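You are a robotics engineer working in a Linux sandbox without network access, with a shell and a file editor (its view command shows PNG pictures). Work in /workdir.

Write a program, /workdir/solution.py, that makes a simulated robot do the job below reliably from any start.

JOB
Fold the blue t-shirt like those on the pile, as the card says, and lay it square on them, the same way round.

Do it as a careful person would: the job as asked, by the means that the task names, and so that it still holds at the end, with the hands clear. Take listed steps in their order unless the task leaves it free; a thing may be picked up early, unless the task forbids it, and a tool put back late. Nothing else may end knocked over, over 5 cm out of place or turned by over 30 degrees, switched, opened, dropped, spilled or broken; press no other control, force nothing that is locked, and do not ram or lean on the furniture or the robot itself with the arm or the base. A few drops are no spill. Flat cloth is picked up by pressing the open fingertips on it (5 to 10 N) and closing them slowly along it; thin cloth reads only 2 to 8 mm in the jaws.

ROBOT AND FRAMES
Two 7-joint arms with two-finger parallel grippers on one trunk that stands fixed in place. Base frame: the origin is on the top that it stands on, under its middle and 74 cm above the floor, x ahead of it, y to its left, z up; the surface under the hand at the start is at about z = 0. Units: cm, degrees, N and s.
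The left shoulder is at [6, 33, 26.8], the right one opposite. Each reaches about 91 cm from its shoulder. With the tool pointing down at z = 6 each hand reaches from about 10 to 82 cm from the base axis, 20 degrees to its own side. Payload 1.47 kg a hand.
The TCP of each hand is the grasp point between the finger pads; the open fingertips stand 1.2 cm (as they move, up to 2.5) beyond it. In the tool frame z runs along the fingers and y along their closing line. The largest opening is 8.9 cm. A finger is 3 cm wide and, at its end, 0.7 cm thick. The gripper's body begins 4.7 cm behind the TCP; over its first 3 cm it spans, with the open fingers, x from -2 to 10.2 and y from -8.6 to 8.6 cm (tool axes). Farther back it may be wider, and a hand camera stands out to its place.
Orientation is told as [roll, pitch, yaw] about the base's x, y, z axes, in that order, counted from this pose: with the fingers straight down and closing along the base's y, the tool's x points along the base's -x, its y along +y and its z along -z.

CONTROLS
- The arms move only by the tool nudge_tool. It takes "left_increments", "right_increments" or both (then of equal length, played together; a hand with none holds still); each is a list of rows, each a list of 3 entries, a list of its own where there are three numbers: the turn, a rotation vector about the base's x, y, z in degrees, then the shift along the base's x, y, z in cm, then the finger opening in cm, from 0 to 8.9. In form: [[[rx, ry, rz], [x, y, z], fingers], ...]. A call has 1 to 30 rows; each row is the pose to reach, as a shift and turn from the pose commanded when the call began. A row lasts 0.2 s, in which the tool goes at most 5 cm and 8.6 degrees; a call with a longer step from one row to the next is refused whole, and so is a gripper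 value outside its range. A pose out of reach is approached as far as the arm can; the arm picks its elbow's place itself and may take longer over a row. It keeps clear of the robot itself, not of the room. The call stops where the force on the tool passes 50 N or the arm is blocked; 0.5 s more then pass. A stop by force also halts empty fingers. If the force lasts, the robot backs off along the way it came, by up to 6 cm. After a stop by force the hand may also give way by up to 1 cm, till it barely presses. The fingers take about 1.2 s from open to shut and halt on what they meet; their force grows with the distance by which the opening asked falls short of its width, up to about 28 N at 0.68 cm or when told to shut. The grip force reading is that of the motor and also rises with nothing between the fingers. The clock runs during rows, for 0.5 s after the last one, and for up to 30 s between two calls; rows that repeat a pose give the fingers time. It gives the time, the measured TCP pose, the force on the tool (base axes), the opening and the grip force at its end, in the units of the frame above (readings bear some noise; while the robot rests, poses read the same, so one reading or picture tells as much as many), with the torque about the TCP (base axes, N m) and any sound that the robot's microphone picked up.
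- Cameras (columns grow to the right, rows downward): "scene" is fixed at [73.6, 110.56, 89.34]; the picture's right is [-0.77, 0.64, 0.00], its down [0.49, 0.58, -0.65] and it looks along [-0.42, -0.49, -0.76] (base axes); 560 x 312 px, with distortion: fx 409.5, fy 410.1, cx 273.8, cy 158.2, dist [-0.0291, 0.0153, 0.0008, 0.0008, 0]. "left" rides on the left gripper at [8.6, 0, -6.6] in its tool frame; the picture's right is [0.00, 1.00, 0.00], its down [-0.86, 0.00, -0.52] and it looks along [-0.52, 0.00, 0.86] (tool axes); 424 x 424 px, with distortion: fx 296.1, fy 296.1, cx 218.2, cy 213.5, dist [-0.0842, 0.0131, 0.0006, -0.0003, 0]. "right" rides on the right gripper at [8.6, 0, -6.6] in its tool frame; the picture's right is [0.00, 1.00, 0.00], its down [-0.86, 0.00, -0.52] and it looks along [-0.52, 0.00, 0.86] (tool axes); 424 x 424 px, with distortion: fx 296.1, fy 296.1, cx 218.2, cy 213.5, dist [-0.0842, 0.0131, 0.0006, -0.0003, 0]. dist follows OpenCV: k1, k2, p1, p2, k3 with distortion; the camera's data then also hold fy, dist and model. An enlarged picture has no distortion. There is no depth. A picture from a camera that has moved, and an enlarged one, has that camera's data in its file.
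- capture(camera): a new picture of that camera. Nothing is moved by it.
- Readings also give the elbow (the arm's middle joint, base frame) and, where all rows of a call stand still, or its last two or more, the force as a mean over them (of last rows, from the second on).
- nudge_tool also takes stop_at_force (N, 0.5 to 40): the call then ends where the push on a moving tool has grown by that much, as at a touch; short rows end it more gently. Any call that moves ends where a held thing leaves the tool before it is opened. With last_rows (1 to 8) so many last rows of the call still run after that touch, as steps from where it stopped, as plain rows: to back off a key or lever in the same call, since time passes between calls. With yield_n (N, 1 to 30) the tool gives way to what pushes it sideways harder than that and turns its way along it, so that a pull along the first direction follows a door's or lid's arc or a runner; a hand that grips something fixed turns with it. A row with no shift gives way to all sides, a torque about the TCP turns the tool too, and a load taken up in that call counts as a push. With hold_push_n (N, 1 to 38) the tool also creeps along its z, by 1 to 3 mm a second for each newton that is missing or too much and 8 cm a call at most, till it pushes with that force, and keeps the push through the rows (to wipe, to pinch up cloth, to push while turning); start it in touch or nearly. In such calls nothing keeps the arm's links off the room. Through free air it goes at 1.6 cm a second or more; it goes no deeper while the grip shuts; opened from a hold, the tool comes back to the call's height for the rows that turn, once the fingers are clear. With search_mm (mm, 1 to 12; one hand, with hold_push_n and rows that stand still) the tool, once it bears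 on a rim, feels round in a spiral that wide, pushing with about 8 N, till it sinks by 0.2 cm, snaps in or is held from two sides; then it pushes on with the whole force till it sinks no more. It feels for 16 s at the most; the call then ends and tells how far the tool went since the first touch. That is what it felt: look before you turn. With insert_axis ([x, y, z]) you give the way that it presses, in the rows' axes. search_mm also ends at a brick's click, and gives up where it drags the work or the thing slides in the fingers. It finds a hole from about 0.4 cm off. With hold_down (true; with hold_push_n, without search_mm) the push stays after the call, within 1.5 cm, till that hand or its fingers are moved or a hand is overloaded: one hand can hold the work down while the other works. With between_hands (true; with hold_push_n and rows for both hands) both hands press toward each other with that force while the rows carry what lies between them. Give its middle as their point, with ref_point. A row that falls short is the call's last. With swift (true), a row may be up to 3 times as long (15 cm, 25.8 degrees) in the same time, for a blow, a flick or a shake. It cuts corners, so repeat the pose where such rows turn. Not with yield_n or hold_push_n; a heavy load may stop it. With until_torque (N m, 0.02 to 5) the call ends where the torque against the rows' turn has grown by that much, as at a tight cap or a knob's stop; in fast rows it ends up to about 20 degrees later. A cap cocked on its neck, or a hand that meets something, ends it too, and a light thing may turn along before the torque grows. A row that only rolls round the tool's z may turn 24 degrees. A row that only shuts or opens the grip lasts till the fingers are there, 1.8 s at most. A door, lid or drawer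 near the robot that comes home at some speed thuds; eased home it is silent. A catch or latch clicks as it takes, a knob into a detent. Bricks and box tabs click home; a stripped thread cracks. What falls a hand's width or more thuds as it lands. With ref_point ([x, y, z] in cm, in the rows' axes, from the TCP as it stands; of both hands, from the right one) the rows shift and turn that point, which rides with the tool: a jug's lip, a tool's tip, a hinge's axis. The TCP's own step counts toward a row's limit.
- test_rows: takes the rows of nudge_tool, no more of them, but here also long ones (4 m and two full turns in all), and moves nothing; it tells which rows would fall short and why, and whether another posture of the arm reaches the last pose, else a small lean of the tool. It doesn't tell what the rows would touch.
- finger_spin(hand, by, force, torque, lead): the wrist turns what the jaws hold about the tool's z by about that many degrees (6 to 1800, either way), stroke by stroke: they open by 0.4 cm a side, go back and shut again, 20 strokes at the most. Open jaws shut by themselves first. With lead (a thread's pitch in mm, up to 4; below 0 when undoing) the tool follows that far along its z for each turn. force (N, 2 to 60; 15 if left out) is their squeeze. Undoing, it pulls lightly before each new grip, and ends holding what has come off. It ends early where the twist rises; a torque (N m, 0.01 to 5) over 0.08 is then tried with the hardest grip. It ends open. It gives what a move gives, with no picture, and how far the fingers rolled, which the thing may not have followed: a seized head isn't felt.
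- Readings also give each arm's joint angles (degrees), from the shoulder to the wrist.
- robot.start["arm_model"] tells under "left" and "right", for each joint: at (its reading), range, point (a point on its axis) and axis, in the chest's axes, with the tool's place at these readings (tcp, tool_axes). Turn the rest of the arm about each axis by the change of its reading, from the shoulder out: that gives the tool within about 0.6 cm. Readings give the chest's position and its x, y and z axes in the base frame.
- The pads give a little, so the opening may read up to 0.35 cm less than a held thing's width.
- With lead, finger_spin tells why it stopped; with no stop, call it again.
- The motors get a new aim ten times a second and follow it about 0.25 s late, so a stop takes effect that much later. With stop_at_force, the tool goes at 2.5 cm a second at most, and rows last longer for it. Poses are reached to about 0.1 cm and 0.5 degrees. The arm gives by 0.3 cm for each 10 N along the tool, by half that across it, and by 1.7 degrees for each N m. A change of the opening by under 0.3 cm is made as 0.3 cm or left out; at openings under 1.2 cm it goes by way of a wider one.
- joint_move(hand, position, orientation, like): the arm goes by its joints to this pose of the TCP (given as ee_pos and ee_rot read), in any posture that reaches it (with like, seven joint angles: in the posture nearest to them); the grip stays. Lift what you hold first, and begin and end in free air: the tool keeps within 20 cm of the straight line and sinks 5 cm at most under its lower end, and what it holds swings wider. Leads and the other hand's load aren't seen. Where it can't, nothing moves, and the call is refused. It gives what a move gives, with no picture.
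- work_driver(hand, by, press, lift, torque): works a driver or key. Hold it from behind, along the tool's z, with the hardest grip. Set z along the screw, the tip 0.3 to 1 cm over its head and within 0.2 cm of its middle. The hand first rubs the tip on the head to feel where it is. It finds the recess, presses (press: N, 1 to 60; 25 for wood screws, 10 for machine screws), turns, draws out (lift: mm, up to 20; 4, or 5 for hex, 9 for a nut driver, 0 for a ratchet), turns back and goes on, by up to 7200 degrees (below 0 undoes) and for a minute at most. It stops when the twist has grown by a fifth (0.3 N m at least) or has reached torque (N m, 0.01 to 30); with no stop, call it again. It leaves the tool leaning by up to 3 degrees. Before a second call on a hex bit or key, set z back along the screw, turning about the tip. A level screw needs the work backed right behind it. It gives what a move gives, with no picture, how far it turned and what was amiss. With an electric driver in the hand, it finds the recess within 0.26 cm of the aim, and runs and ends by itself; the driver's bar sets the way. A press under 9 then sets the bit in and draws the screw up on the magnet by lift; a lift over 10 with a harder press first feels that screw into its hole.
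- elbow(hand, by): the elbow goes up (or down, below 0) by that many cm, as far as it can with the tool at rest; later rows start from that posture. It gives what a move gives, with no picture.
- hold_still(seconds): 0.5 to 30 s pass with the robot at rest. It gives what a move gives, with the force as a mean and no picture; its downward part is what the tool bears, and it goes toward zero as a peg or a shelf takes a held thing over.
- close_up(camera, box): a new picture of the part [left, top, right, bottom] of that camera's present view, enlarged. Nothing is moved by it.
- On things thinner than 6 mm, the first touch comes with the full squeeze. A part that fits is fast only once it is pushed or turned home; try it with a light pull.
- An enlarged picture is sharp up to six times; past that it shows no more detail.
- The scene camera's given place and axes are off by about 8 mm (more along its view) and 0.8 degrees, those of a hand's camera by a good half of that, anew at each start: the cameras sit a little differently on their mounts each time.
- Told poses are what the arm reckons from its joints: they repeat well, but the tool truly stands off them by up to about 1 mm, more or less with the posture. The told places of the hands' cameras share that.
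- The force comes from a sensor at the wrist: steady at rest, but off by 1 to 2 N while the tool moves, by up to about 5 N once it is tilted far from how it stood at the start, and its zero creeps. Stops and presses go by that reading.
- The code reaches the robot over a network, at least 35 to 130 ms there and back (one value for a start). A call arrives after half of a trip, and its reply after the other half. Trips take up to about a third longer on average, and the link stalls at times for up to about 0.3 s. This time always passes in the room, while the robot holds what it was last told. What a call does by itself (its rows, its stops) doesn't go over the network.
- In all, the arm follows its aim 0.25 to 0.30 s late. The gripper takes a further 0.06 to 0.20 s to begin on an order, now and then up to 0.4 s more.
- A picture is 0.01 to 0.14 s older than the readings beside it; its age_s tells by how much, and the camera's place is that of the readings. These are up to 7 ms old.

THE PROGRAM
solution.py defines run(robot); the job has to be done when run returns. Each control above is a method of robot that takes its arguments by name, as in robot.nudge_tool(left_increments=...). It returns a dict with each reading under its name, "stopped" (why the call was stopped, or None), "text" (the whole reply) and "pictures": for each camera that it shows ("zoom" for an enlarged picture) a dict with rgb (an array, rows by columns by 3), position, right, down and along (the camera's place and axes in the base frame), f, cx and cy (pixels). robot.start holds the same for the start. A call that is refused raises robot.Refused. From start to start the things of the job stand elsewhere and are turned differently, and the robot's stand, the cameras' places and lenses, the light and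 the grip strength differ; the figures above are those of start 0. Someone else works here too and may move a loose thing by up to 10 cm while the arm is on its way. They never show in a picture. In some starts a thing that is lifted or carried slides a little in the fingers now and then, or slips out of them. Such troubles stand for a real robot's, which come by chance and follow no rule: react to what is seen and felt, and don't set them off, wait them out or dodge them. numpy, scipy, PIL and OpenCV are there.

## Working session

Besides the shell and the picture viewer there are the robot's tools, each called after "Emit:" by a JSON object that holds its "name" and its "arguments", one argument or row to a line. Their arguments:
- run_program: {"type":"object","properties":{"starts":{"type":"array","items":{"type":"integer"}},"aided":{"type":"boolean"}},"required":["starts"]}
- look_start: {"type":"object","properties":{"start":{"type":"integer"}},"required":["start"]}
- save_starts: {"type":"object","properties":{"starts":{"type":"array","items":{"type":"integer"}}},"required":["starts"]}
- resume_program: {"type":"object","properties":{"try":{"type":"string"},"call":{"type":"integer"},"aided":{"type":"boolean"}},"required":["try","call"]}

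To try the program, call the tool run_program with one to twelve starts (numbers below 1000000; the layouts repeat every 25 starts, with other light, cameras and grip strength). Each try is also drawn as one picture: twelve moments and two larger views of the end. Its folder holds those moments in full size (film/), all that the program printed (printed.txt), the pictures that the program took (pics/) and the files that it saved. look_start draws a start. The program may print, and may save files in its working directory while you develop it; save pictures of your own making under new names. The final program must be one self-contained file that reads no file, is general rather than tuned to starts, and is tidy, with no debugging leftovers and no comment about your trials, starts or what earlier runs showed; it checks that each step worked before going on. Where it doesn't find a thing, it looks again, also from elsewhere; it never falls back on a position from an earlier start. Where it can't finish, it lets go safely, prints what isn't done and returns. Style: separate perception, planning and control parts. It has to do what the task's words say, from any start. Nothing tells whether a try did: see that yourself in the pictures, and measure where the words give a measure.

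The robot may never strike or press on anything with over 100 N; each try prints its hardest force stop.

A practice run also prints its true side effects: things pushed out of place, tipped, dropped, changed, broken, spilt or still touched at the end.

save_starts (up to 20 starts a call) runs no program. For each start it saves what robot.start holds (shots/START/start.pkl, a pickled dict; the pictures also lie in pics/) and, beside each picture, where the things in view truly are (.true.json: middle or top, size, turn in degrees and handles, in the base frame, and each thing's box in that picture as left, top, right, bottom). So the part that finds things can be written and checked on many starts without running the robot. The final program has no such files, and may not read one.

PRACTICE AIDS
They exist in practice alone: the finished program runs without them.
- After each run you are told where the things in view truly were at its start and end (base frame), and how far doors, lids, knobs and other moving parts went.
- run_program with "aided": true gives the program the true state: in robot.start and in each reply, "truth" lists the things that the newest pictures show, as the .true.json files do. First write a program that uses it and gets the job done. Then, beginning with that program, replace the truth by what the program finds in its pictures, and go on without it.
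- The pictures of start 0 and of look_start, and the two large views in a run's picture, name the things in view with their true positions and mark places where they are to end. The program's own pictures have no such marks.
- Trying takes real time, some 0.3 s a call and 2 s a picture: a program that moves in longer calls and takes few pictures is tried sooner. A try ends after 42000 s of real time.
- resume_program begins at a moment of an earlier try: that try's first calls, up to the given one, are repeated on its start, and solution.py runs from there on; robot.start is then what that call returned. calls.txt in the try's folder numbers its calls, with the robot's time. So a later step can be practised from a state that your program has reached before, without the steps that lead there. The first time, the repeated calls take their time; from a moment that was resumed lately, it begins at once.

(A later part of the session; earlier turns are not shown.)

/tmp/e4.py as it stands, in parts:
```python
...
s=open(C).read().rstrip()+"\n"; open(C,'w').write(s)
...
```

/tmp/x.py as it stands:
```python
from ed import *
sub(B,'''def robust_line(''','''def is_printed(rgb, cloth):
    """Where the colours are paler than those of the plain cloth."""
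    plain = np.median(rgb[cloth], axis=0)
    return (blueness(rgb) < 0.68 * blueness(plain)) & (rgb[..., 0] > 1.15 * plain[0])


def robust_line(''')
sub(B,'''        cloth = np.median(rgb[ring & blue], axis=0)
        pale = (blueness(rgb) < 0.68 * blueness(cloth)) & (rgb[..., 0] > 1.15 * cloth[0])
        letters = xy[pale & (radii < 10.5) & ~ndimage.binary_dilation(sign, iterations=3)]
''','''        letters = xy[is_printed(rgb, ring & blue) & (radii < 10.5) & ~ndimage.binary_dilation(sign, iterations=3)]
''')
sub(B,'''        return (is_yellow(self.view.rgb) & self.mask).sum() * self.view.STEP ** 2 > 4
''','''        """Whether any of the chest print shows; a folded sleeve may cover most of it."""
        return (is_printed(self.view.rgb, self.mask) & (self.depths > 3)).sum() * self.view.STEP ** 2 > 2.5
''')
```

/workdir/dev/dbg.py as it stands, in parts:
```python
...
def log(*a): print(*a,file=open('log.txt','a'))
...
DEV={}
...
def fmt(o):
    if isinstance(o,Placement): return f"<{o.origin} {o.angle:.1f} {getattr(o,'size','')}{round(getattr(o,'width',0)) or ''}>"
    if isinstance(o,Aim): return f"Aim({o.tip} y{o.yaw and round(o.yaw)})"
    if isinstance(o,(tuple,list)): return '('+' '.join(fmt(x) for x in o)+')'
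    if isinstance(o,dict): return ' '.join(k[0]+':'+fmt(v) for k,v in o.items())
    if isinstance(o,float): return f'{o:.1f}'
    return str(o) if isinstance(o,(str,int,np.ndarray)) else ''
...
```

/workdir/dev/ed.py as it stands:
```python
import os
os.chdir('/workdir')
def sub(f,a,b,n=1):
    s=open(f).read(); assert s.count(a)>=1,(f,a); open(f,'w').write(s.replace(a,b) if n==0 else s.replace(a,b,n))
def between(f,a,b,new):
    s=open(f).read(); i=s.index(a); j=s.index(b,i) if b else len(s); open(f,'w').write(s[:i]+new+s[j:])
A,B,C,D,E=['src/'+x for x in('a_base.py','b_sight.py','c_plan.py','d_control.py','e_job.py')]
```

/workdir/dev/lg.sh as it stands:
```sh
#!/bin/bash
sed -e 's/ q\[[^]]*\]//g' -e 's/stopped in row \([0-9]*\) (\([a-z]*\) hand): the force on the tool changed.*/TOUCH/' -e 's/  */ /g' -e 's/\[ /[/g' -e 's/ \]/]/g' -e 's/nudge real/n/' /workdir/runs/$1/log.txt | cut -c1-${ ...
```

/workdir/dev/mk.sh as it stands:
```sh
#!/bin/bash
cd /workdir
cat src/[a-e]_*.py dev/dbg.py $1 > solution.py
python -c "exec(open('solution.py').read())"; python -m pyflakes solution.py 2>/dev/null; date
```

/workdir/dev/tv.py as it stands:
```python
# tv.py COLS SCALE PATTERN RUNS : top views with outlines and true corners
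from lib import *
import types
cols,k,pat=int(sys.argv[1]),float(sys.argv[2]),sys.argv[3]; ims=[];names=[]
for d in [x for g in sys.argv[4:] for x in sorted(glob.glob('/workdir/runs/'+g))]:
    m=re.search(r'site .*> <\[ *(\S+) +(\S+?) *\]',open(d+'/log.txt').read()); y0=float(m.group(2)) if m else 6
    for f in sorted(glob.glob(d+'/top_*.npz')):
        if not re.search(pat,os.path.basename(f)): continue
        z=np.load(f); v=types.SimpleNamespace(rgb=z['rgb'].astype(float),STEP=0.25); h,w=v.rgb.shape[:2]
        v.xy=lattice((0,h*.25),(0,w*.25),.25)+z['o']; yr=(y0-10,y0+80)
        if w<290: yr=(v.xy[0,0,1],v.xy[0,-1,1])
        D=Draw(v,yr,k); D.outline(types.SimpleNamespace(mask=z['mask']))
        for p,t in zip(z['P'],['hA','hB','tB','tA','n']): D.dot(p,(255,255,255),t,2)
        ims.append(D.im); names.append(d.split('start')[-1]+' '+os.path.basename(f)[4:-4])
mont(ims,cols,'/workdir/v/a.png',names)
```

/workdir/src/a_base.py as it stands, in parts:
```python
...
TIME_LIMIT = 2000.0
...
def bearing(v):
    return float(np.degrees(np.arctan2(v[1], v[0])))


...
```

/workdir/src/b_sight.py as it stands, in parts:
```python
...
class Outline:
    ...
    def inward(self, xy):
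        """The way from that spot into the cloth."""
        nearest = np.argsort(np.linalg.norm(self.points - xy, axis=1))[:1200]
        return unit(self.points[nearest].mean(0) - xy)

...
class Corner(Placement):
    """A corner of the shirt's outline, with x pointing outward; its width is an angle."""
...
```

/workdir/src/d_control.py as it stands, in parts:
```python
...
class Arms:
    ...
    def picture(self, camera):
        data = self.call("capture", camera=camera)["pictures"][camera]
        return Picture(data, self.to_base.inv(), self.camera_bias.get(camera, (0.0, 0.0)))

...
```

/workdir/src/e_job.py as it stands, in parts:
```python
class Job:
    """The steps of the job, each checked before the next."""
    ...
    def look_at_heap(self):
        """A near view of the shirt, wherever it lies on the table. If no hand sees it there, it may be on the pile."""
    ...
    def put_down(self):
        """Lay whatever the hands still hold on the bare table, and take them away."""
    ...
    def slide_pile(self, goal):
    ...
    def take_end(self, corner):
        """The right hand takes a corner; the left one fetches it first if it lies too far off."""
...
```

Emit:
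{"name": "run_program", "arguments": {
  "starts": [2,24,4,10,0,11,15,23,5,17,3,19],
  "aided": true
}}

```text
start 2: the program ran to its end; ended at 61 s after 33 calls; force stops 0; side effects: none; picture: runs/033_start2/film.png
truly, at the start (base frame, cm): blue t-shirt middle [25.6, 6.5, 4.3], its own corners (two of the hem, then the upper outer ends) [[27.7, 3.4, 0.3], [25.6, -1.6, 0.2], [17.2, 8.7, 0.1], [33.3, 17.6, 0.1]], the middle of its top edge [26.2, 6.6, 0.9], 13% lying open; folding card middle [36.4, 54.6, 10.7], turned 48.0 degrees; folded blue t-shirt middle [61.4, 30.6, 2.9], turned 46.0 degrees; folded blue t-shirt middle [60.6, 32.4, 0.9], turned 44.0 degrees
truly, at the end (base frame, cm): blue t-shirt middle [25.6, 6.5, 4.3], its own corners (two of the hem, then the upper outer ends) [[27.7, 3.4, 0.3], [25.6, -1.6, 0.2], [17.2, 8.7, 0.1], [33.3, 17.6, 0.1]], the middle of its top edge [26.2, 6.6, 0.9], 13% lying open

start 24: the program ran to its end; ended at 61 s after 34 calls; force stops 0; side effects: none; picture: runs/033_start24/film.png
truly, at the start (base frame, cm): blue t-shirt middle [30.5, 7.3, 4.3], its own corners (two of the hem, then the upper outer ends) [[33.8, 5.5, 0.3], [34.2, 0.1, 0.2], [22.1, 5.4, 0.1], [32.2, 20.7, 0.1]], the middle of its top edge [31.0, 7.7, 0.9], 13% lying open; folding card middle [35.7, 61.9, 10.7], turned 44.0 degrees; folded blue t-shirt middle [55.7, 35.6, 2.9], turned 45.0 degrees; folded blue t-shirt middle [55.1, 37.4, 0.9], turned 42.0 degrees
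truly, at the end (base frame, cm): blue t-shirt middle [30.5, 7.3, 4.3], its own corners (two of the hem, then the upper outer ends) [[33.8, 5.5, 0.3], [34.2, 0.1, 0.2], [22.1, 5.4, 0.1], [32.2, 20.7, 0.1]], the middle of its top edge [31.0, 7.7, 0.9], 13% lying open

start 4: the program ran to its end; ended at 63 s after 34 calls; force stops 0; side effects: none; picture: runs/033_start4/film.png
truly, at the start (base frame, cm): blue t-shirt middle [40.9, 22.6, 4.3], its own corners (two of the hem, then the upper outer ends) [[44.3, 21.0, 0.3], [45.1, 15.7, 0.2], [32.6, 19.9, 0.1], [41.4, 36.0, 0.1]], the middle of its top edge [41.3, 22.9, 0.9], 13% lying open; folding card middle [47.7, 75.1, 10.7], turned 56.0 degrees
truly, at the end (base frame, cm): blue t-shirt middle [40.9, 22.6, 4.3], its own corners (two of the hem, then the upper outer ends) [[44.3, 21.0, 0.3], [45.1, 15.7, 0.2], [32.6, 19.9, 0.1], [41.4, 36.0, 0.1]], the middle of its top edge [41.3, 22.9, 0.9], 13% lying open

start 10: the program ran to its end; ended at 58 s after 33 calls; force stops 0; side effects: none; picture: runs/033_start10/film.png
truly, at the start (base frame, cm): blue t-shirt middle [23.8, 4.9, 4.3], its own corners (two of the hem, then the upper outer ends) [[26.2, 2.0, 0.3], [24.8, -3.2, 0.2], [15.1, 5.9, 0.1], [29.9, 16.9, 0.1]], the middle of its top edge [24.3, 5.0, 0.9], 13% lying open; folded blue t-shirt middle [51.8, 23.5, 2.9], turned 46.0 degrees; folded blue t-shirt middle [51.0, 25.2, 0.9], turned 43.0 degrees; folding card middle [33.1, 51.6, 10.7], turned 50.0 degrees
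truly, at the end (base frame, cm): blue t-shirt middle [23.8, 4.9, 4.3], its own corners (two of the hem, then the upper outer ends) [[26.2, 2.0, 0.3], [24.8, -3.2, 0.2], [15.1, 5.9, 0.1], [29.9, 16.9, 0.1]], the middle of its top edge [24.3, 5.0, 0.9], 13% lying open

start 0: the program ran to its end; ended at 65 s after 31 calls; force stops 0; side effects: none; picture: runs/033_start0/film.png
truly, at the start (base frame, cm): blue t-shirt middle [33.4, 38.8, 4.3], its own corners (two of the hem, then the upper outer ends) [[37.2, 39.0, 0.3], [40.5, 34.8, 0.2], [27.5, 32.5, 0.1], [27.4, 50.9, 0.1]], the middle of its top edge [33.6, 39.3, 0.9], 13% lying open; folded blue t-shirt middle [39.8, 71.0, 2.9], turned 85.0 degrees; folded blue t-shirt middle [38.2, 72.4, 0.9], turned 83.0 degrees
truly, at the end (base frame, cm): blue t-shirt middle [33.4, 38.8, 4.3], its own corners (two of the hem, then the upper outer ends) [[37.2, 39.0, 0.3], [40.5, 34.8, 0.2], [27.5, 32.5, 0.1], [27.4, 50.9, 0.1]], the middle of its top edge [33.6, 39.3, 0.9], 13% lying open

start 11: the program ran to its end; ended at 67 s after 33 calls; force stops 0; side effects: none; picture: runs/033_start11/film.png
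truly, at the start (base frame, cm): blue t-shirt middle [31.3, 28.4, 4.3], its own corners (two of the hem, then the upper outer ends) [[35.0, 29.0, 0.3], [38.7, 25.1, 0.2], [25.9, 21.5, 0.1], [24.2, 39.8, 0.1]], the middle of its top edge [31.4, 28.9, 0.9], 13% lying open; folded blue t-shirt middle [28.7, 64.9, 2.9], turned 90.0 degrees; folded blue t-shirt middle [27.0, 65.7, 0.9], turned 87.0 degrees
truly, at the end (base frame, cm): blue t-shirt middle [31.3, 28.4, 4.3], its own corners (two of the hem, then the upper outer ends) [[35.0, 29.0, 0.3], [38.7, 25.1, 0.2], [25.9, 21.5, 0.1], [24.2, 39.8, 0.1]], the middle of its top edge [31.4, 28.9, 0.9], 13% lying open

start 15: the program ran to its end; ended at 67 s after 33 calls; force stops 0; side effects: none; picture: runs/033_start15/film.png
truly, at the start (base frame, cm): blue t-shirt middle [31.5, 22.6, 4.3], its own corners (two of the hem, then the upper outer ends) [[35.2, 22.5, 0.3], [38.2, 18.1, 0.2], [25.1, 16.6, 0.1], [26.3, 35.0, 0.1]], the middle of its top edge [31.7, 23.1, 0.9], 13% lying open; folded blue t-shirt middle [27.6, 55.9, 2.9], turned 89.0 degrees; folded blue t-shirt middle [25.9, 56.8, 0.9], turned 87.0 degrees
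truly, at the end (base frame, cm): blue t-shirt middle [31.5, 22.6, 4.3], its own corners (two of the hem, then the upper outer ends) [[35.2, 22.5, 0.3], [38.2, 18.1, 0.2], [25.1, 16.6, 0.1], [26.3, 35.0, 0.1]], the middle of its top edge [31.7, 23.1, 0.9], 13% lying open

start 23: the program ran to its end; ended at 68 s after 33 calls; force stops 0; side effects: none; picture: runs/033_start23/film.png
truly, at the start (base frame, cm): blue t-shirt middle [34.0, 16.5, 4.3], its own corners (two of the hem, then the upper outer ends) [[37.5, 17.9, 0.3], [42.0, 15.0, 0.2], [30.4, 8.5, 0.1], [24.4, 26.0, 0.1]], the middle of its top edge [34.0, 17.0, 0.9], 13% lying open; folded blue t-shirt middle [34.7, 48.0, 2.9], turned 94.0 degrees; folded blue t-shirt middle [33.0, 48.3, 0.9], turned 92.0 degrees
truly, at the end (base frame, cm): blue t-shirt middle [34.0, 16.5, 4.3], its own corners (two of the hem, then the upper outer ends) [[37.5, 17.9, 0.3], [42.0, 15.0, 0.2], [30.4, 8.5, 0.1], [24.4, 26.0, 0.1]], the middle of its top edge [34.0, 17.0, 0.9], 13% lying open

start 5: the program ran to its end; ended at 60 s after 34 calls; force stops 0; side effects: none; picture: runs/033_start5/film.png
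truly, at the start (base frame, cm): blue t-shirt middle [22.1, 2.1, 4.3], its own corners (two of the hem, then the upper outer ends) [[25.5, 0.5, 0.3], [26.4, -4.8, 0.2], [13.8, -0.5, 0.1], [22.7, 15.6, 0.1]], the middle of its top edge [22.6, 2.5, 0.9], 13% lying open; folded blue t-shirt middle [53.7, 28.6, 2.9], turned 43.0 degrees; folded blue t-shirt middle [53.3, 30.6, 0.9], turned 40.0 degrees; folding card middle [31.1, 53.6, 10.7], turned 48.0 degrees
truly, at the end (base frame, cm): blue t-shirt middle [22.1, 2.1, 4.3], its own corners (two of the hem, then the upper outer ends) [[25.5, 0.5, 0.3], [26.4, -4.8, 0.2], [13.8, -0.5, 0.1], [22.7, 15.6, 0.1]], the middle of its top edge [22.6, 2.5, 0.9], 13% lying open

start 17: the program ran to its end; ended at 62 s after 34 calls; force stops 0; side effects: none; picture: runs/033_start17/film.png
truly, at the start (base frame, cm): blue t-shirt middle [29.8, 15.1, 4.3], its own corners (two of the hem, then the upper outer ends) [[32.5, 12.6, 0.3], [31.6, 7.2, 0.2], [21.1, 15.3, 0.1], [34.6, 27.7, 0.1]], the middle of its top edge [30.3, 15.3, 0.9], 13% lying open; folding card middle [38.5, 67.6, 10.7], turned 44.0 degrees; folded blue t-shirt middle [60.4, 41.6, 2.9], turned 41.0 degrees; folded blue t-shirt middle [60.2, 43.7, 0.9], turned 39.0 degrees
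truly, at the end (base frame, cm): blue t-shirt middle [29.8, 15.1, 4.3], its own corners (two of the hem, then the upper outer ends) [[32.5, 12.6, 0.3], [31.6, 7.2, 0.2], [21.1, 15.3, 0.1], [34.6, 27.7, 0.1]], the middle of its top edge [30.3, 15.3, 0.9], 13% lying open

start 3: the program ran to its end; ended at 64 s after 34 calls; force stops 0; side effects: none; picture: runs/033_start3/film.png
truly, at the start (base frame, cm): blue t-shirt middle [40.8, 15.6, 4.3], its own corners (two of the hem, then the upper outer ends) [[44.0, 13.6, 0.3], [44.2, 8.2, 0.2], [32.2, 14.0, 0.1], [43.0, 28.9, 0.1]], the middle of its top edge [41.3, 15.9, 0.9], 13% lying open; folding card middle [52.9, 70.4, 10.7], turned 44.0 degrees
truly, at the end (base frame, cm): blue t-shirt middle [40.8, 15.6, 4.3], its own corners (two of the hem, then the upper outer ends) [[44.0, 13.6, 0.3], [44.2, 8.2, 0.2], [32.2, 14.0, 0.1], [43.0, 28.9, 0.1]], the middle of its top edge [41.3, 15.9, 0.9], 13% lying open

start 19: the program ran to its end; ended at 62 s after 34 calls; force stops 0; side effects: none; picture: runs/033_start19/film.png
truly, at the start (base frame, cm): blue t-shirt middle [36.5, 19.7, 4.3], its own corners (two of the hem, then the upper outer ends) [[39.0, 16.9, 0.3], [37.6, 11.7, 0.2], [27.9, 20.6, 0.1], [42.5, 31.8, 0.1]], the middle of its top edge [37.1, 19.9, 0.9], 13% lying open; folded blue t-shirt middle [68.3, 51.5, 2.9], turned 47.0 degrees; folded blue t-shirt middle [67.4, 53.2, 0.9], turned 44.0 degrees; folding card middle [47.3, 79.3, 10.7], turned 46.0 degrees
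truly, at the end (base frame, cm): blue t-shirt middle [36.5, 19.7, 4.3], its own corners (two of the hem, then the upper outer ends) [[39.0, 16.9, 0.3], [37.6, 11.7, 0.2], [27.9, 20.6, 0.1], [42.5, 31.8, 0.1]], the middle of its top edge [37.1, 19.9, 0.9], 13% lying open
```

```bash
cd /workdir/dev; sed -i -e "s/^sub(B,'''def robust/sub(A,'''def robust/" -e "s/^sub(B,'''        cloth = np.median/sub(A,'''        cloth = np.median/" /tmp/x.py; PYTHONPATH=. python /tmp/x.py; cd ..; for d in runs/033_*; do echo "== $d"; awk '/^site/{f=1} f' $d/log.txt | sed -e 's/| l [^|]*|/|/' -e 's/F\[[^]]*\] o[0-9.]* //' -e 's/  */ /g' -e 's/\[ /[/g' -e 's/ real [0-9]* t=[0-9.]* | r//' -e 's/nudge/n/' -e 's/, / /g'| grep -v '| l\|pic\|^(<\|folding\|^site\|^END\|\[5[89].* 3[45]\.\|-46' | cut -c1-130 | sed -e 's/TEST low Nothing has moved. *//' | tr '\n' ';' | cut -c1-720; echo; done
```

```text
== runs/033_start0
#13 joint [37.1 9.7 17.9] q[51 12 2 105 0 62 50] ;#14 n [35.4 6.6 12.1] q[51 9 2 119 0 50 49] ;TEST low every row is in reach;#15 n [43. -9.9 11. ] q[33 1 -1 132 0 46 -61] ;#16 n [44.7 -21.8 11. ] q[25 -4 -9 138 -1 45 -76] ;#17 n [44.7 -21.9 15.9] q[25 -9 -8 134 -2 54 -75] ;#18 n [36.9 -45.9 35.1] q[8 -29 -22 117 -10 89 -56] ;#24 joint [41.6 -20. 18. ] q[25 -15 -4 136 -1 58 -49] ;#25 n [43.9 -22.9 12. ] q[23 -7 -8 140 -1 47 -55] ;TEST low every row is in reach;#26 n [44.7 -22. 11. ] q[24 -4 -8 138 0 46 -73] ;#27 n [44.6 -22. 16. ] q[24 -9 -7 135 -2 54 -72] ;

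== runs/033_start10
#13 joint [19.2 42.7 18. ] q[51 31 1 77 -1 70 94] ;#14 n [17.6 39.6 12. ] q[52 28 2 92 -1 59 96] ;TEST low every row is in reach;#15 n [23.6 22.9 11. ] q[34 -1 15 135 0 46 -1] ;#16 n [26.5 6.3 10.9] q[39 -38 9 166 7 52 -9] ;#17 n [26.5 6.3 16.1] q[38 -43 8 160 6 63 -9] ;#26 joint [23.2 8. 18. ] q[-3 -59 46 151 39 80 -11] ;#27 n [25.7 5.3 12. ] q[-1 -61 48 163 43 73 -16] ;TEST low every row is in reach;#28 n [26.3 6.2 11. ] q[0 -54 48 163 42 66 -34] ;#29 n [26.3 6.1 16. ] q[0 -58 41 157 35 75 -32] ;

== runs/033_start11
#9 n [36.8 -45.1 35. ] q[26 -34 -32 117 -17 92 -47] ;#10 joint [36.9 -45. 35. ] q[6 -29 -19 118 -9 89 -55] ;#13 joint [29.5 4.8 18. ] q[50 -3 7 124 0 58 53] ;#14 n [27.9 1.6 12.1] q[50 -4 7 136 1 48 52] ;TEST low every row is in reach;#15 n [34.6 -12.8 10.9] q[49 -15 -14 149 -4 45 -54] ;#16 n [36.6 -20.9 10.9] q[44 -20 -23 152 -10 47 -63] ;#17 n [36.6 -20.8 16.1] q[43 -26 -20 148 -11 57 -62] ;#18 n [36.9 -45.1 35. ] q[21 -33 -29 118 -15 91 -49] ;#20 joint [36.9 -45. 35. ] q[6 -29 -19 118 -9 89 -55] ;#22 n [37. -45. 35.] q[6 -29 -19 118 -9 89 -55] ;#26 n [35.8 -21.9 12. ] q[81 -42 -58 151 -41 62 -17] ;TEST low every row is in reach;#27 n [36.6 -21. 10.9] q[87 -43 -64 150 -44 61 -33] ;#29 n [36.8 -45. 35. ] q[57 

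== runs/033_start15
#13 joint [29.5 4.8 18. ] q[51 -3 6 124 0 58 53] ;#14 n [27.7 1.6 12. ] q[51 -5 6 137 1 47 52] ;TEST low every row is in reach;#15 n [34.7 -13.5 10.9] q[48 -15 -14 149 -5 46 -54] ;#16 n [36.7 -21.9 11. ] q[43 -21 -23 153 -11 47 -64] ;#17 n [36.7 -21.8 16. ] q[43 -27 -21 148 -11 57 -63] ;#18 n [36.8 -45.9 35. ] q[21 -32 -30 117 -15 91 -51] ;#26 n [35.7 -22.9 12. ] q[78 -42 -57 151 -40 62 -19] ;TEST low every row is in reach;#27 n [36.6 -22. 11. ] q[84 -42 -63 150 -43 60 -36] ;#29 n [36.9 -45.9 35. ] q[56 -51 -45 115 -34 103 -29] ;

== runs/033_start17
#13 joint [11.4 48.2 17.9] q[58 46 0 54 0 76 99] ;#14 n [9.7 45.1 12.1] q[60 43 0 67 0 68 101] ;TEST low every row is in reach;#15 n [18.2 29.4 11. ] q[39 11 16 120 -4 49 7] ;#16 n [21.1 15.3 11. ] q[39 -16 16 149 6 45 0] ;#17 n [21.2 15.3 16.1] q[39 -21 15 144 6 56 -1] ;#26 joint [18. 17. 18.] q[54 -17 5 138 1 58 29] ;#27 n [20.3 14.3 12. ] q[52 -18 4 150 1 48 26] ;TEST low every row is in reach;#28 n [21. 15.2 11. ] q[54 -15 1 149 0 46 7] ;#29 n [20.9 15.2 16.1] q[53 -20 1 145 0 55 7] ;

== runs/033_start19
#13 joint [11.4 48.2 18. ] q[58 46 -1 54 0 76 99] ;#14 n [9.6 45. 12. ] q[60 43 0 67 0 68 101] ;TEST low every row is in reach;#15 n [18.3 29.6 11. ] q[40 11 16 119 -4 49 5] ;#16 n [21.2 15.5 11.1] q[39 -15 15 149 5 45 -2] ;#17 n [21.2 15.6 16. ] q[39 -20 14 144 6 56 -4] ;#26 joint [17.9 17. 18. ] q[56 -17 3 138 1 58 27] ;#27 n [20.4 14.4 12.1] q[54 -18 2 149 1 48 23] ;TEST low every row is in reach;#28 n [21. 15.2 10.9] q[56 -15 0 149 0 45 5] ;#29 n [21. 15.3 16. ] q[55 -20 0 145 0 55 5] ;

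== runs/033_start2
#13 joint [16.7 42.2 18. ] q[54 31 0 78 0 70 96] ;#14 n [14.9 39. 12. ] q[56 28 1 92 0 59 98] ;TEST low every row is in reach;#15 n [23.4 22.2 10.9] q[40 -2 10 136 0 45 2] ;#16 n [26.5 6.1 10.9] q[42 -38 5 166 4 52 -4] ;#17 n [26.4 6.2 16.1] q[42 -43 4 160 3 63 -4] ;#26 joint [23.2 8. 18. ] q[-3 -59 46 151 39 80 -9] ;#27 n [25.5 5.1 12. ] q[0 -61 49 163 44 73 -13] ;TEST low every row is in reach;#28 n [26.3 6.1 11. ] q[0 -54 48 163 41 66 -30] ;#29 n [26.3 5.9 16. ] q[0 -59 41 158 36 76 -31] ;

== runs/033_start23
#13 joint [31.6 4.7 18. ] q[51 -1 4 122 0 58 51] ;#14 n [29.8 1.5 12. ] q[50 -2 4 134 0 48 51] ;TEST low every row is in reach;#15 n [39.6 -15.3 11. ] q[45 -8 -17 142 -3 46 -66] ;#16 n [41.4 -21.7 11. ] q[40 -11 -22 144 -5 46 -74] ;#17 n [41.3 -21.7 16.1] q[40 -17 -20 140 -7 55 -72] ;#25 joint [38.1 -20. 18. ] q[68 -30 -41 141 -22 63 -32] ;#26 n [40.4 -22.9 12. ] q[68 -21 -51 145 -22 51 -40] ;TEST low every row is in reach;#27 n [41.3 -21.7 11. ] q[76 -19 -57 144 -22 48 -58] ;#28 n [41.3 -21.7 16.1] q[72 -25 -51 139 -23 59 -56] ;

== runs/033_start24
#13 joint [11.9 48.4 18. ] q[58 46 -1 54 0 75 98] ;#14 n [10.3 45.4 12. ] q[60 44 0 66 0 69 100] ;TEST low every row is in reach;#15 n [18.8 28.9 11. ] q[40 10 15 121 -4 48 6] ;#16 n [21.7 14.3 10.9] q[40 -17 14 151 5 46 -1] ;#17 n [21.7 14.3 16. ] q[40 -23 13 146 6 56 -1] ;#26 joint [18.4 16. 18.1] q[57 -19 2 140 0 58 29] ;#27 n [21. 13.3 11.9] q[55 -20 0 151 0 48 26] ;TEST low every row is in reach;#28 n [21.5 14.1 11. ] q[57 -17 -1 151 0 46 8] ;#29 n [21.6 14.1 16. ] q[56 -23 -1 146 0 56 7] ;

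== runs/033_start3
#14 joint [17.2 43.3 18. ] q[54 33 1 73 0 72 95] ;#15 n [15.4 40. 12.1] q[55 30 1 89 0 60 97] ;TEST low every row is in reach;#16 n [23.9 22.9 10.9] q[38 -1 12 135 0 45 -1] ;#17 n [27. 6.4 10.9] q[40 -37 6 166 4 51 -9] ;#18 n [27. 6.3 16.1] q[40 -42 5 159 4 63 -9] ;#27 joint [23.7 8. 18. ] q[-3 -58 46 151 38 79 -12] ;#28 n [26. 5.3 12. ] q[0 -59 48 163 43 71 -17] ;TEST low every row is in reach;#29 n [26.8 6.1 11. ] q[0 -53 47 163 41 65 -34] ;#30 n [26.8 6.1 16. ] q[0 -57 40 157 34 74 -33] ;

== runs/033_start4
#13 joint [12.1 48.2 18. ] q[58 46 0 54 0 76 98] ;#14 n [10.5 45. 12. ] q[60 43 0 67 0 68 100] ;TEST low every row is in reach;#15 n [18.9 28.9 10.9] q[39 10 16 121 -4 48 6] ;#16 n [21.8 14.4 10.9] q[39 -17 15 151 6 45 -1] ;#17 n [21.7 14.4 16.1] q[39 -23 14 146 6 56 -2] ;#26 joint [18.6 16. 18. ] q[57 -19 1 140 0 58 29] ;#27 n [21.1 13.3 12. ] q[55 -20 0 151 0 48 27] ;TEST low every row is in reach;#28 n [21.7 14.1 11. ] q[57 -17 -2 151 -1 46 7] ;#29 n [21.8 14.1 16.1] q[57 -22 -1 146 -1 56 7] ;

== runs/033_start5
#13 joint [19.1 43.3 18. ] q[51 32 2 75 -1 71 94] ;#14 n [17.2 40.1 11.9] q[52 29 2 90 -1 60 96] ;TEST low every row is in reach;#15 n [23. 23.8 11.1] q[35 0 15 133 0 46 -3] ;#16 n [25.4 6.6 11. ] q[40 -37 9 165 7 52 -11] ;#17 n [25.4 6.6 16.1] q[40 -42 9 159 6 63 -10] ;#26 joint [22.1 8. 17.9] q[-3 -60 47 151 40 81 -14] ;#27 n [24.5 5.4 12. ] q[0 -62 50 162 45 74 -18] ;TEST low every row is in reach;#28 n [25.2 6.3 11. ] q[0 -56 50 162 43 67 -36] ;#29 n [25.3 6.3 16.1] q[0 -59 43 157 37 77 -35] ;
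```

```bash
cd /workdir; cat > dev/f2.py <<'EOF'
ATTEMPTS=2; TIME_LIMIT=720
_run=run
_survey=Job.survey
def _s(j):
    _survey(j); s=j.site; log('site',s.edge,fmt(s.pile),fmt(s.bed)); log('end',s.end,'park',fmt(s.parking),'clear',s.clearing,'stand',fmt(s.stand),'bias',j.arms.camera_bias)
    rng=np.random.default_rng(int(s.edge*1e4))
    if rng.random()<0.6:
        log('SHUFFLE')
        try:
            j.slide_pile(s.parking); o=j.look_at_heap(); p=o.rim[rng.integers(len(o.rim))]
            j.take_end(Corner(p,bearing(-o.inward(p)),120))
        except Trouble as e: log(e)
        j.put_down()
Job.survey=_s
def run(robot):
    log(time.ctime())
    try: _run(robot)
    except Exception: log(traceback.format_exc()[-900:])
    DEV['arms'].picture('scene'); log('END',time.ctime())
EOF
dev/mk.sh dev/f2.py; for s in 13 23 1; do python dev/mock.py $s; grep -c . /tmp/mock/log.txt; grep -A8 'Traceback' /tmp/mock/log.txt;  grep 'SHUFF\|!!' /tmp/mock/log.txt; tail -1 /tmp/mock/log.txt | cut -c1-150; done; df -h /workdir | tail -1
```

```text
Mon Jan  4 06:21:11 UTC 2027
248
SHUFFLE
END Mon Jan  4 06:21:14 2027
228
SHUFFLE
END Mon Jan  4 06:21:16 2027
248
SHUFFLE
END Mon Jan  4 06:21:18 2027
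/dev/vda        252G  2.4G   79G   3% /
```

Emit:
{"name": "run_program", "arguments": {
  "starts": [75,65,73,86,60,58,72,51,81,71,53,63],
  "aided": true
}}

```text
start 75: the program ran to its end; ended at 449 s after 169 calls; force stops 0; side effects: none; picture: runs/034_start75/film.png
truly, at the start (base frame, cm): blue t-shirt middle [33.4, 38.8, 4.3], its own corners (two of the hem, then the upper outer ends) [[37.2, 39.1, 0.3], [40.5, 34.8, 0.2], [27.4, 32.5, 0.1], [27.4, 50.9, 0.1]], the middle of its top edge [33.6, 39.3, 0.9], 13% lying open
truly, at the end (base frame, cm): blue t-shirt middle [42.6, 70.9, 5.1], its own corners (two of the hem, then the upper outer ends) [[31.1, 66.2, 4.7], [32.4, 78.3, 5.0], [33.0, 74.8, 4.5], [35.5, 74.8, 6.0]], the middle of its top edge [24.5, 72.2, 4.1], 30% lying open

start 65: the program ran to its end; ended at 843 s after 285 calls; force stops 0; side effects: none; picture: runs/034_start65/film.png
truly, at the start (base frame, cm): blue t-shirt middle [31.5, 22.6, 4.3], its own corners (two of the hem, then the upper outer ends) [[35.2, 22.5, 0.3], [38.2, 18.1, 0.2], [25.1, 16.6, 0.1], [26.3, 35.0, 0.1]], the middle of its top edge [31.7, 23.1, 0.9], 13% lying open; folded blue t-shirt middle [27.6, 55.9, 2.9], turned 89.0 degrees; folded blue t-shirt middle [25.9, 56.8, 0.9], turned 87.0 degrees
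truly, at the end (base frame, cm): blue t-shirt middle [31.8, 8.6, 3.0], its own corners (two of the hem, then the upper outer ends) [[32.8, 21.7, 2.3], [29.5, 28.8, 1.5], [25.2, -4.5, 0.1], [35.6, 6.8, 0.1]], the middle of its top edge [32.4, -1.1, 0.3], 23% lying open
Attempt 1 failed: the shirt does not lie open.
Not done: the shirt does not lie neatly folded on the pile (time is up).

start 73: the program ran to its end; ended at 787 s after 269 calls; force stops 0; side effects: none; picture: runs/034_start73/film.png
truly, at the start (base frame, cm): blue t-shirt middle [34.0, 16.5, 4.3], its own corners (two of the hem, then the upper outer ends) [[37.5, 17.9, 0.3], [42.0, 15.0, 0.2], [30.4, 8.6, 0.1], [24.4, 26.0, 0.1]], the middle of its top edge [34.0, 17.0, 0.9], 13% lying open; folded blue t-shirt middle [34.6, 48.1, 2.9], turned 94.0 degrees; folded blue t-shirt middle [33.0, 48.3, 0.9], turned 92.0 degrees
truly, at the end (base frame, cm): blue t-shirt middle [34.3, 14.2, 2.5], its own corners (two of the hem, then the upper outer ends) [[29.3, 6.4, 0.5], [38.4, 0.6, 0.4], [25.3, -8.6, 0.4], [39.2, 33.8, 3.0]], the middle of its top edge [37.3, 15.8, 4.9], 21% lying open
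Attempt 1 failed: the shirt does not lie open.
Not done: the shirt does not lie neatly folded on the pile (time is up).

start 86: the program ran to its end; ended at 834 s after 287 calls; force stops 0; side effects: none; picture: runs/034_start86/film.png
truly, at the start (base frame, cm): blue t-shirt middle [31.3, 28.4, 4.3], its own corners (two of the hem, then the upper outer ends) [[35.0, 29.0, 0.3], [38.7, 25.1, 0.2], [25.9, 21.5, 0.1], [24.2, 39.8, 0.1]], the middle of its top edge [31.4, 28.9, 0.9], 13% lying open; folded blue t-shirt middle [28.7, 64.9, 2.9], turned 90.0 degrees; folded blue t-shirt middle [27.0, 65.7, 0.9], turned 87.0 degrees
truly, at the end (base frame, cm): blue t-shirt middle [31.6, 9.8, 2.4], its own corners (two of the hem, then the upper outer ends) [[28.5, 28.1, 0.2], [32.6, 32.5, 4.8], [28.1, -1.4, 5.1], [30.5, 0.1, 0.1]], the middle of its top edge [34.1, -14.3, 1.1], 23% lying open
Attempt 1 failed: the shirt does not come untangled.
Not done: the shirt does not lie neatly folded on the pile (time is up).

start 60: the program ran to its end; ended at 564 s after 208 calls; force stops 0; side effects: none; picture: runs/034_start60/film.png
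truly, at the start (base frame, cm): blue t-shirt middle [23.8, 4.9, 4.3], its own corners (two of the hem, then the upper outer ends) [[26.2, 2.0, 0.3], [24.8, -3.2, 0.2], [15.1, 5.9, 0.1], [29.9, 16.9, 0.1]], the middle of its top edge [24.3, 5.0, 0.9], 13% lying open; folded blue t-shirt middle [51.8, 23.5, 2.9], turned 46.0 degrees; folded blue t-shirt middle [51.0, 25.2, 0.9], turned 43.0 degrees; folding card middle [33.1, 51.6, 10.7], turned 50.0 degrees
truly, at the end (base frame, cm): blue t-shirt middle [52.9, 21.0, 5.0], its own corners (two of the hem, then the upper outer ends) [[39.5, 23.6, 5.0], [47.6, 31.3, 5.1], [60.7, 32.1, 4.3], [39.3, 22.1, 5.0]], the middle of its top edge [41.4, 35.2, 4.1], 31% lying open
Attempt 1 failed: stopped in row 14 (right hand): the held thing left the tool; the commanded pose is now the measured one.

start 58: the program ran to its end; ended at 696 s after 234 calls; force stops 0; side effects: none; picture: runs/034_start58/film.png
truly, at the start (base frame, cm): blue t-shirt middle [37.7, 9.1, 4.3], its own corners (two of the hem, then the upper outer ends) [[40.8, 7.0, 0.3], [41.0, 1.7, 0.2], [29.1, 7.5, 0.1], [40.0, 22.3, 0.1]], the middle of its top edge [38.1, 9.3, 0.9], 13% lying open; folded blue t-shirt middle [55.5, 31.5, 2.9], turned 48.0 degrees; folded blue t-shirt middle [54.5, 33.0, 0.9], turned 46.0 degrees; folding card middle [39.9, 62.4, 10.7], turned 46.0 degrees
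truly, at the end (base frame, cm): blue t-shirt middle [40.3, 12.0, 3.6], its own corners (two of the hem, then the upper outer ends) [[40.9, 3.8, 3.0], [24.5, -4.5, 0.2], [34.0, 3.2, 0.1], [47.2, 20.8, 0.1]], the middle of its top edge [39.0, 14.6, 0.2], 16% lying open
Attempt 1 failed: the shirt slipped out while it was spread.
Attempt 2 failed: the shirt does not come untangled.
Not done: the shirt does not lie neatly folded on the pile (no attempt worked).

start 72: the program ran to its end; ended at 984 s after 357 calls; force stops 0; side effects: none; picture: runs/034_start72/film.png
truly, at the start (base frame, cm): blue t-shirt middle [39.9, 8.0, 4.3], its own corners (two of the hem, then the upper outer ends) [[42.4, 5.1, 0.3], [40.9, -0.1, 0.2], [31.3, 9.0, 0.1], [46.0, 20.0, 0.1]], the middle of its top edge [40.5, 8.1, 0.9], 13% lying open; folded blue t-shirt middle [64.7, 37.1, 2.9], turned 54.0 degrees; folding card middle [46.5, 65.5, 10.7], turned 45.0 degrees; folded blue t-shirt middle [63.3, 37.9, 0.9], turned 52.0 degrees
truly, at the end (base frame, cm): blue t-shirt middle [65.4, 36.5, 5.1], its own corners (two of the hem, then the upper outer ends) [[50.8, 37.5, 4.8], [61.1, 50.1, 5.3], [66.5, 45.4, 5.1], [53.1, 33.4, 5.3]], the middle of its top edge [52.0, 48.3, 4.8], 31% lying open
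Attempt 1 failed: the shirt slipped out while it was spread.

start 51: the program ran to its end; ended at 456 s after 168 calls; force stops 0; side effects: none; picture: runs/034_start51/film.png
truly, at the start (base frame, cm): blue t-shirt middle [35.7, 6.8, 4.3], its own corners (two of the hem, then the upper outer ends) [[37.7, 3.7, 0.3], [35.7, -1.3, 0.2], [27.2, 8.9, 0.1], [43.2, 18.0, 0.1]], the middle of its top edge [36.2, 6.9, 0.9], 14% lying open; folding card middle [33.6, 55.8, 10.7], turned 41.0 degrees; folded blue t-shirt middle [58.9, 29.1, 2.9], turned 49.0 degrees; folded blue t-shirt middle [57.9, 30.5, 0.9], turned 47.0 degrees
truly, at the end (base frame, cm): blue t-shirt middle [59.8, 29.1, 5.0], its own corners (two of the hem, then the upper outer ends) [[47.5, 30.9, 4.6], [57.2, 43.4, 4.9], [58.2, 36.1, 5.0], [55.4, 37.9, 6.1]], the middle of its top edge [45.5, 40.5, 4.1], 31% lying open

start 81: the program ran to its end; ended at 846 s after 303 calls; force stops 0; side effects: esd tee is still touched; picture: runs/034_start81/film.png
truly, at the start (base frame, cm): blue t-shirt middle [23.1, 7.8, 4.3], its own corners (two of the hem, then the upper outer ends) [[25.6, 5.0, 0.3], [24.2, -0.2, 0.2], [14.4, 8.7, 0.1], [29.0, 20.0, 0.1]], the middle of its top edge [23.6, 8.0, 0.9], 13% lying open; folding card middle [26.0, 57.7, 10.7], turned 49.0 degrees; folded blue t-shirt middle [51.2, 28.9, 2.9], turned 48.0 degrees; folded blue t-shirt middle [50.3, 30.4, 0.9], turned 45.0 degrees
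truly, at the end (base frame, cm): blue t-shirt middle [31.0, 10.3, 0.8], its own corners (two of the hem, then the upper outer ends) [[31.7, 33.8, 1.8], [47.0, 14.4, 0.3], [42.4, -11.1, -10.1], [24.6, 1.5, 0.8]], the middle of its top edge [12.6, -6.6, 0.2], 45% lying open
Attempt 1 failed: the shirt is not folded neatly and to size.
Attempt 2 failed: the shirt does not come to lie flat on its front.
Not done: the shirt does not lie neatly folded on the pile (no attempt worked).

start 71: the program ran to its end; ended at 780 s after 270 calls; force stops 0; side effects: none; picture: runs/034_start71/film.png
truly, at the start (base frame, cm): blue t-shirt middle [34.6, 24.1, 4.3], its own corners (two of the hem, then the upper outer ends) [[38.2, 22.8, 0.3], [39.6, 17.6, 0.2], [26.6, 20.6, 0.1], [33.9, 37.5, 0.1]], the middle of its top edge [35.0, 24.5, 0.9], 14% lying open; folding card middle [42.4, 73.3, 10.7], turned 47.0 degrees; folded blue t-shirt middle [64.0, 46.1, 2.9], turned 42.0 degrees
truly, at the end (base frame, cm): blue t-shirt middle [35.4, 13.6, 2.4], its own corners (two of the hem, then the upper outer ends) [[16.2, -10.9, 0.2], [30.0, 5.7, 1.6], [49.6, 27.8, 6.0], [24.9, 0.0, 0.3]], the middle of its top edge [45.2, 22.3, 0.2], 25% lying open
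Attempt 1 failed: the shirt does not come untangled.
Not done: the shirt does not lie neatly folded on the pile (time is up).

start 53: the program ran to its end; ended at 477 s after 178 calls; force stops 0; side effects: none; picture: runs/034_start53/film.png
truly, at the start (base frame, cm): blue t-shirt middle [40.8, 15.6, 4.3], its own corners (two of the hem, then the upper outer ends) [[44.0, 13.6, 0.3], [44.2, 8.2, 0.2], [32.2, 14.0, 0.1], [43.0, 28.9, 0.1]], the middle of its top edge [41.3, 15.9, 0.9], 13% lying open; folding card middle [52.9, 70.4, 10.7], turned 44.0 degrees; folded blue t-shirt middle [71.0, 42.1, 2.9], turned 47.0 degrees; folded blue t-shirt middle [70.2, 43.7, 0.9], turned 45.0 degrees
truly, at the end (base frame, cm): blue t-shirt middle [71.7, 43.1, 5.0], its own corners (two of the hem, then the upper outer ends) [[61.3, 46.6, 4.6], [67.4, 54.4, 4.8], [74.3, 52.0, 4.9], [66.4, 51.5, 6.0]], the middle of its top edge [57.2, 54.4, 4.3], 30% lying open

start 63: the program ran to its end; ended at 447 s after 165 calls; force stops 0; side effects: none; picture: runs/034_start63/film.png
truly, at the start (base frame, cm): blue t-shirt middle [23.1, 12.2, 4.3], its own corners (two of the hem, then the upper outer ends) [[26.0, 9.7, 0.2], [25.2, 4.4, 0.2], [14.4, 12.1, 0.1], [27.7, 24.9, 0.1]], the middle of its top edge [23.7, 12.4, 0.9], 13% lying open; folded blue t-shirt middle [55.2, 37.7, 2.9], turned 51.0 degrees; folding card middle [32.1, 62.2, 10.7], turned 40.0 degrees; folded blue t-shirt middle [54.0, 38.9, 0.9], turned 48.0 degrees
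truly, at the end (base frame, cm): blue t-shirt middle [56.1, 36.4, 5.0], its own corners (two of the hem, then the upper outer ends) [[41.1, 39.2, 5.1], [48.9, 48.3, 4.9], [52.6, 41.3, 4.4], [53.3, 43.2, 5.4]], the middle of its top edge [43.9, 49.4, 4.1], 30% lying open
```

```bash
cd /workdir; for s in 65 73 86 58 71 72 81 60 75 51 53 63; do echo "== $s $(grep -c SHUFFLE runs/034_start$s/log.txt)"; dev/lg.sh 034_start$s 130 | grep -E '^>> (drape|tip_out|take_end|lay_out|fold_across|stack|start_over)|^!! attempt|find_hem|find_shoulder' | sed -e 's/>> //' -e 's/take_end.*/END/' -e 's/ = find_hem.*/HEM/' -e 's/ = find_shoulder.*/SH/' -e 's/^drape //' -e 's/lay_out.*/LAY/' -e 's/fold_across.*/FOLD/' -e 's/stack .*/STACK/' | cut -c1-70 | tr '\n' ' '; echo; done
```

```text
== 65 1
END END (58.0 32) END (72.5 32) tip_out (50.7) (49.8 37) END (68.2 32) (63.2 37) (67.6 37) (66.2 37) HEM (71.9 29) SH LAY LAY LAY LAY !! attempt Trouble('the shirt does not lie open') start_over () END (44.6 32) END !! attempt TimeUp('time is up') 
== 73 1
END END (66.6 32) (61.7 37) tip_out (49.3) (49.6 37) END (63.2 32) tip_out (59.2) (58.5 37) END (69.1 32) HEM (76.0 29) SH LAY LAY LAY LAY !! attempt Trouble('the shirt does not lie open') start_over () END (66.5 32) (62.9 37) !! attempt TimeUp('time is up') 
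== 86 1
END END (58.4 32) END (63.5 32) tip_out (56.5) (57.3 37) END (52.6 32) HEM (47.3 29) END (50.4 32) END (72.2 32) (70.3 37) HEM !! attempt Trouble('the shirt does not come untangled') start_over () END (47.3 32) END (59.4 32) END !! attempt TimeUp('time is up') 
== 58 1
END END (75.5 32) (69.8 37) HEM (75.8 29) SH !! attempt Trouble('the shirt slipped out while it was spread') start_over () END (76.0 32) (66.9 37) (76.0 37) tip_out (57.5) (57.6 37) END (60.8 32) tip_out (57.6) (61.2 37) (61.1 37) (61.1 37) !! attempt Trouble('the shirt does not come untangled') 
== 71 1
END END (72.7 32) (62.1 37) HEM (71.1 29) tip_out (58.6) (61.7 37) HEM (74.1 29) (63.1 37) HEM (66.2 29) tip_out (53.8) (56.8 37) END !! attempt Trouble('the shirt does not come untangled') start_over () END (69.5 32) tip_out (53.1) (54.0 37) END (47.2 32) END !! attempt TimeUp('time is up') 
== 72 1
END END (72.3 32) (66.9 37) HEM (74.0 29) SH LAY LAY LAY !! attempt Trouble('the shirt slipped out while it was spread') start_over () END (66.8 32) (65.2 37) tip_out (46.8) (47.2 37) END (66.9 32) (61.4 37) HEM (75.5 29) SH LAY LAY LAY FOLD STACK 
== 81 0
END (64.8 32) HEM (77.6 29) SH LAY LAY FOLD !! attempt Trouble('the shirt is not folded neatly and to size') start_over () END (56.4 32) END (67.7 32) tip_out (42.2) (42.0 37) END (76.2 32) (66.5 37) HEM (74.4 29) SH LAY LAY LAY LAY LAY !! attempt Trouble('the shirt does not come to lie flat on its front') 
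== 60 1
END END !! attempt Trouble('stopped in row 14 (right hand): the held thing lef start_over () END (66.9 32) (69.3 37) (69.7 37) HEM (77.1 29) SH LAY LAY FOLD STACK 
== 75 1
END END (76.5 29) SH LAY LAY LAY FOLD STACK 
== 51 0
END (63.0 32) HEM (70.7 29) SH LAY LAY FOLD STACK 
== 53 0
END (66.3 32) (68.1 37) HEM (72.4 29) SH LAY LAY FOLD STACK 
== 63 0
END (74.3 32) (66.4 37) HEM (71.7 29) SH LAY LAY FOLD STACK 
```

```bash
cd /workdir; python dev/tv.py 5 0.8 'tail|drape' '034_start71' 
```

```text
(no output)
```

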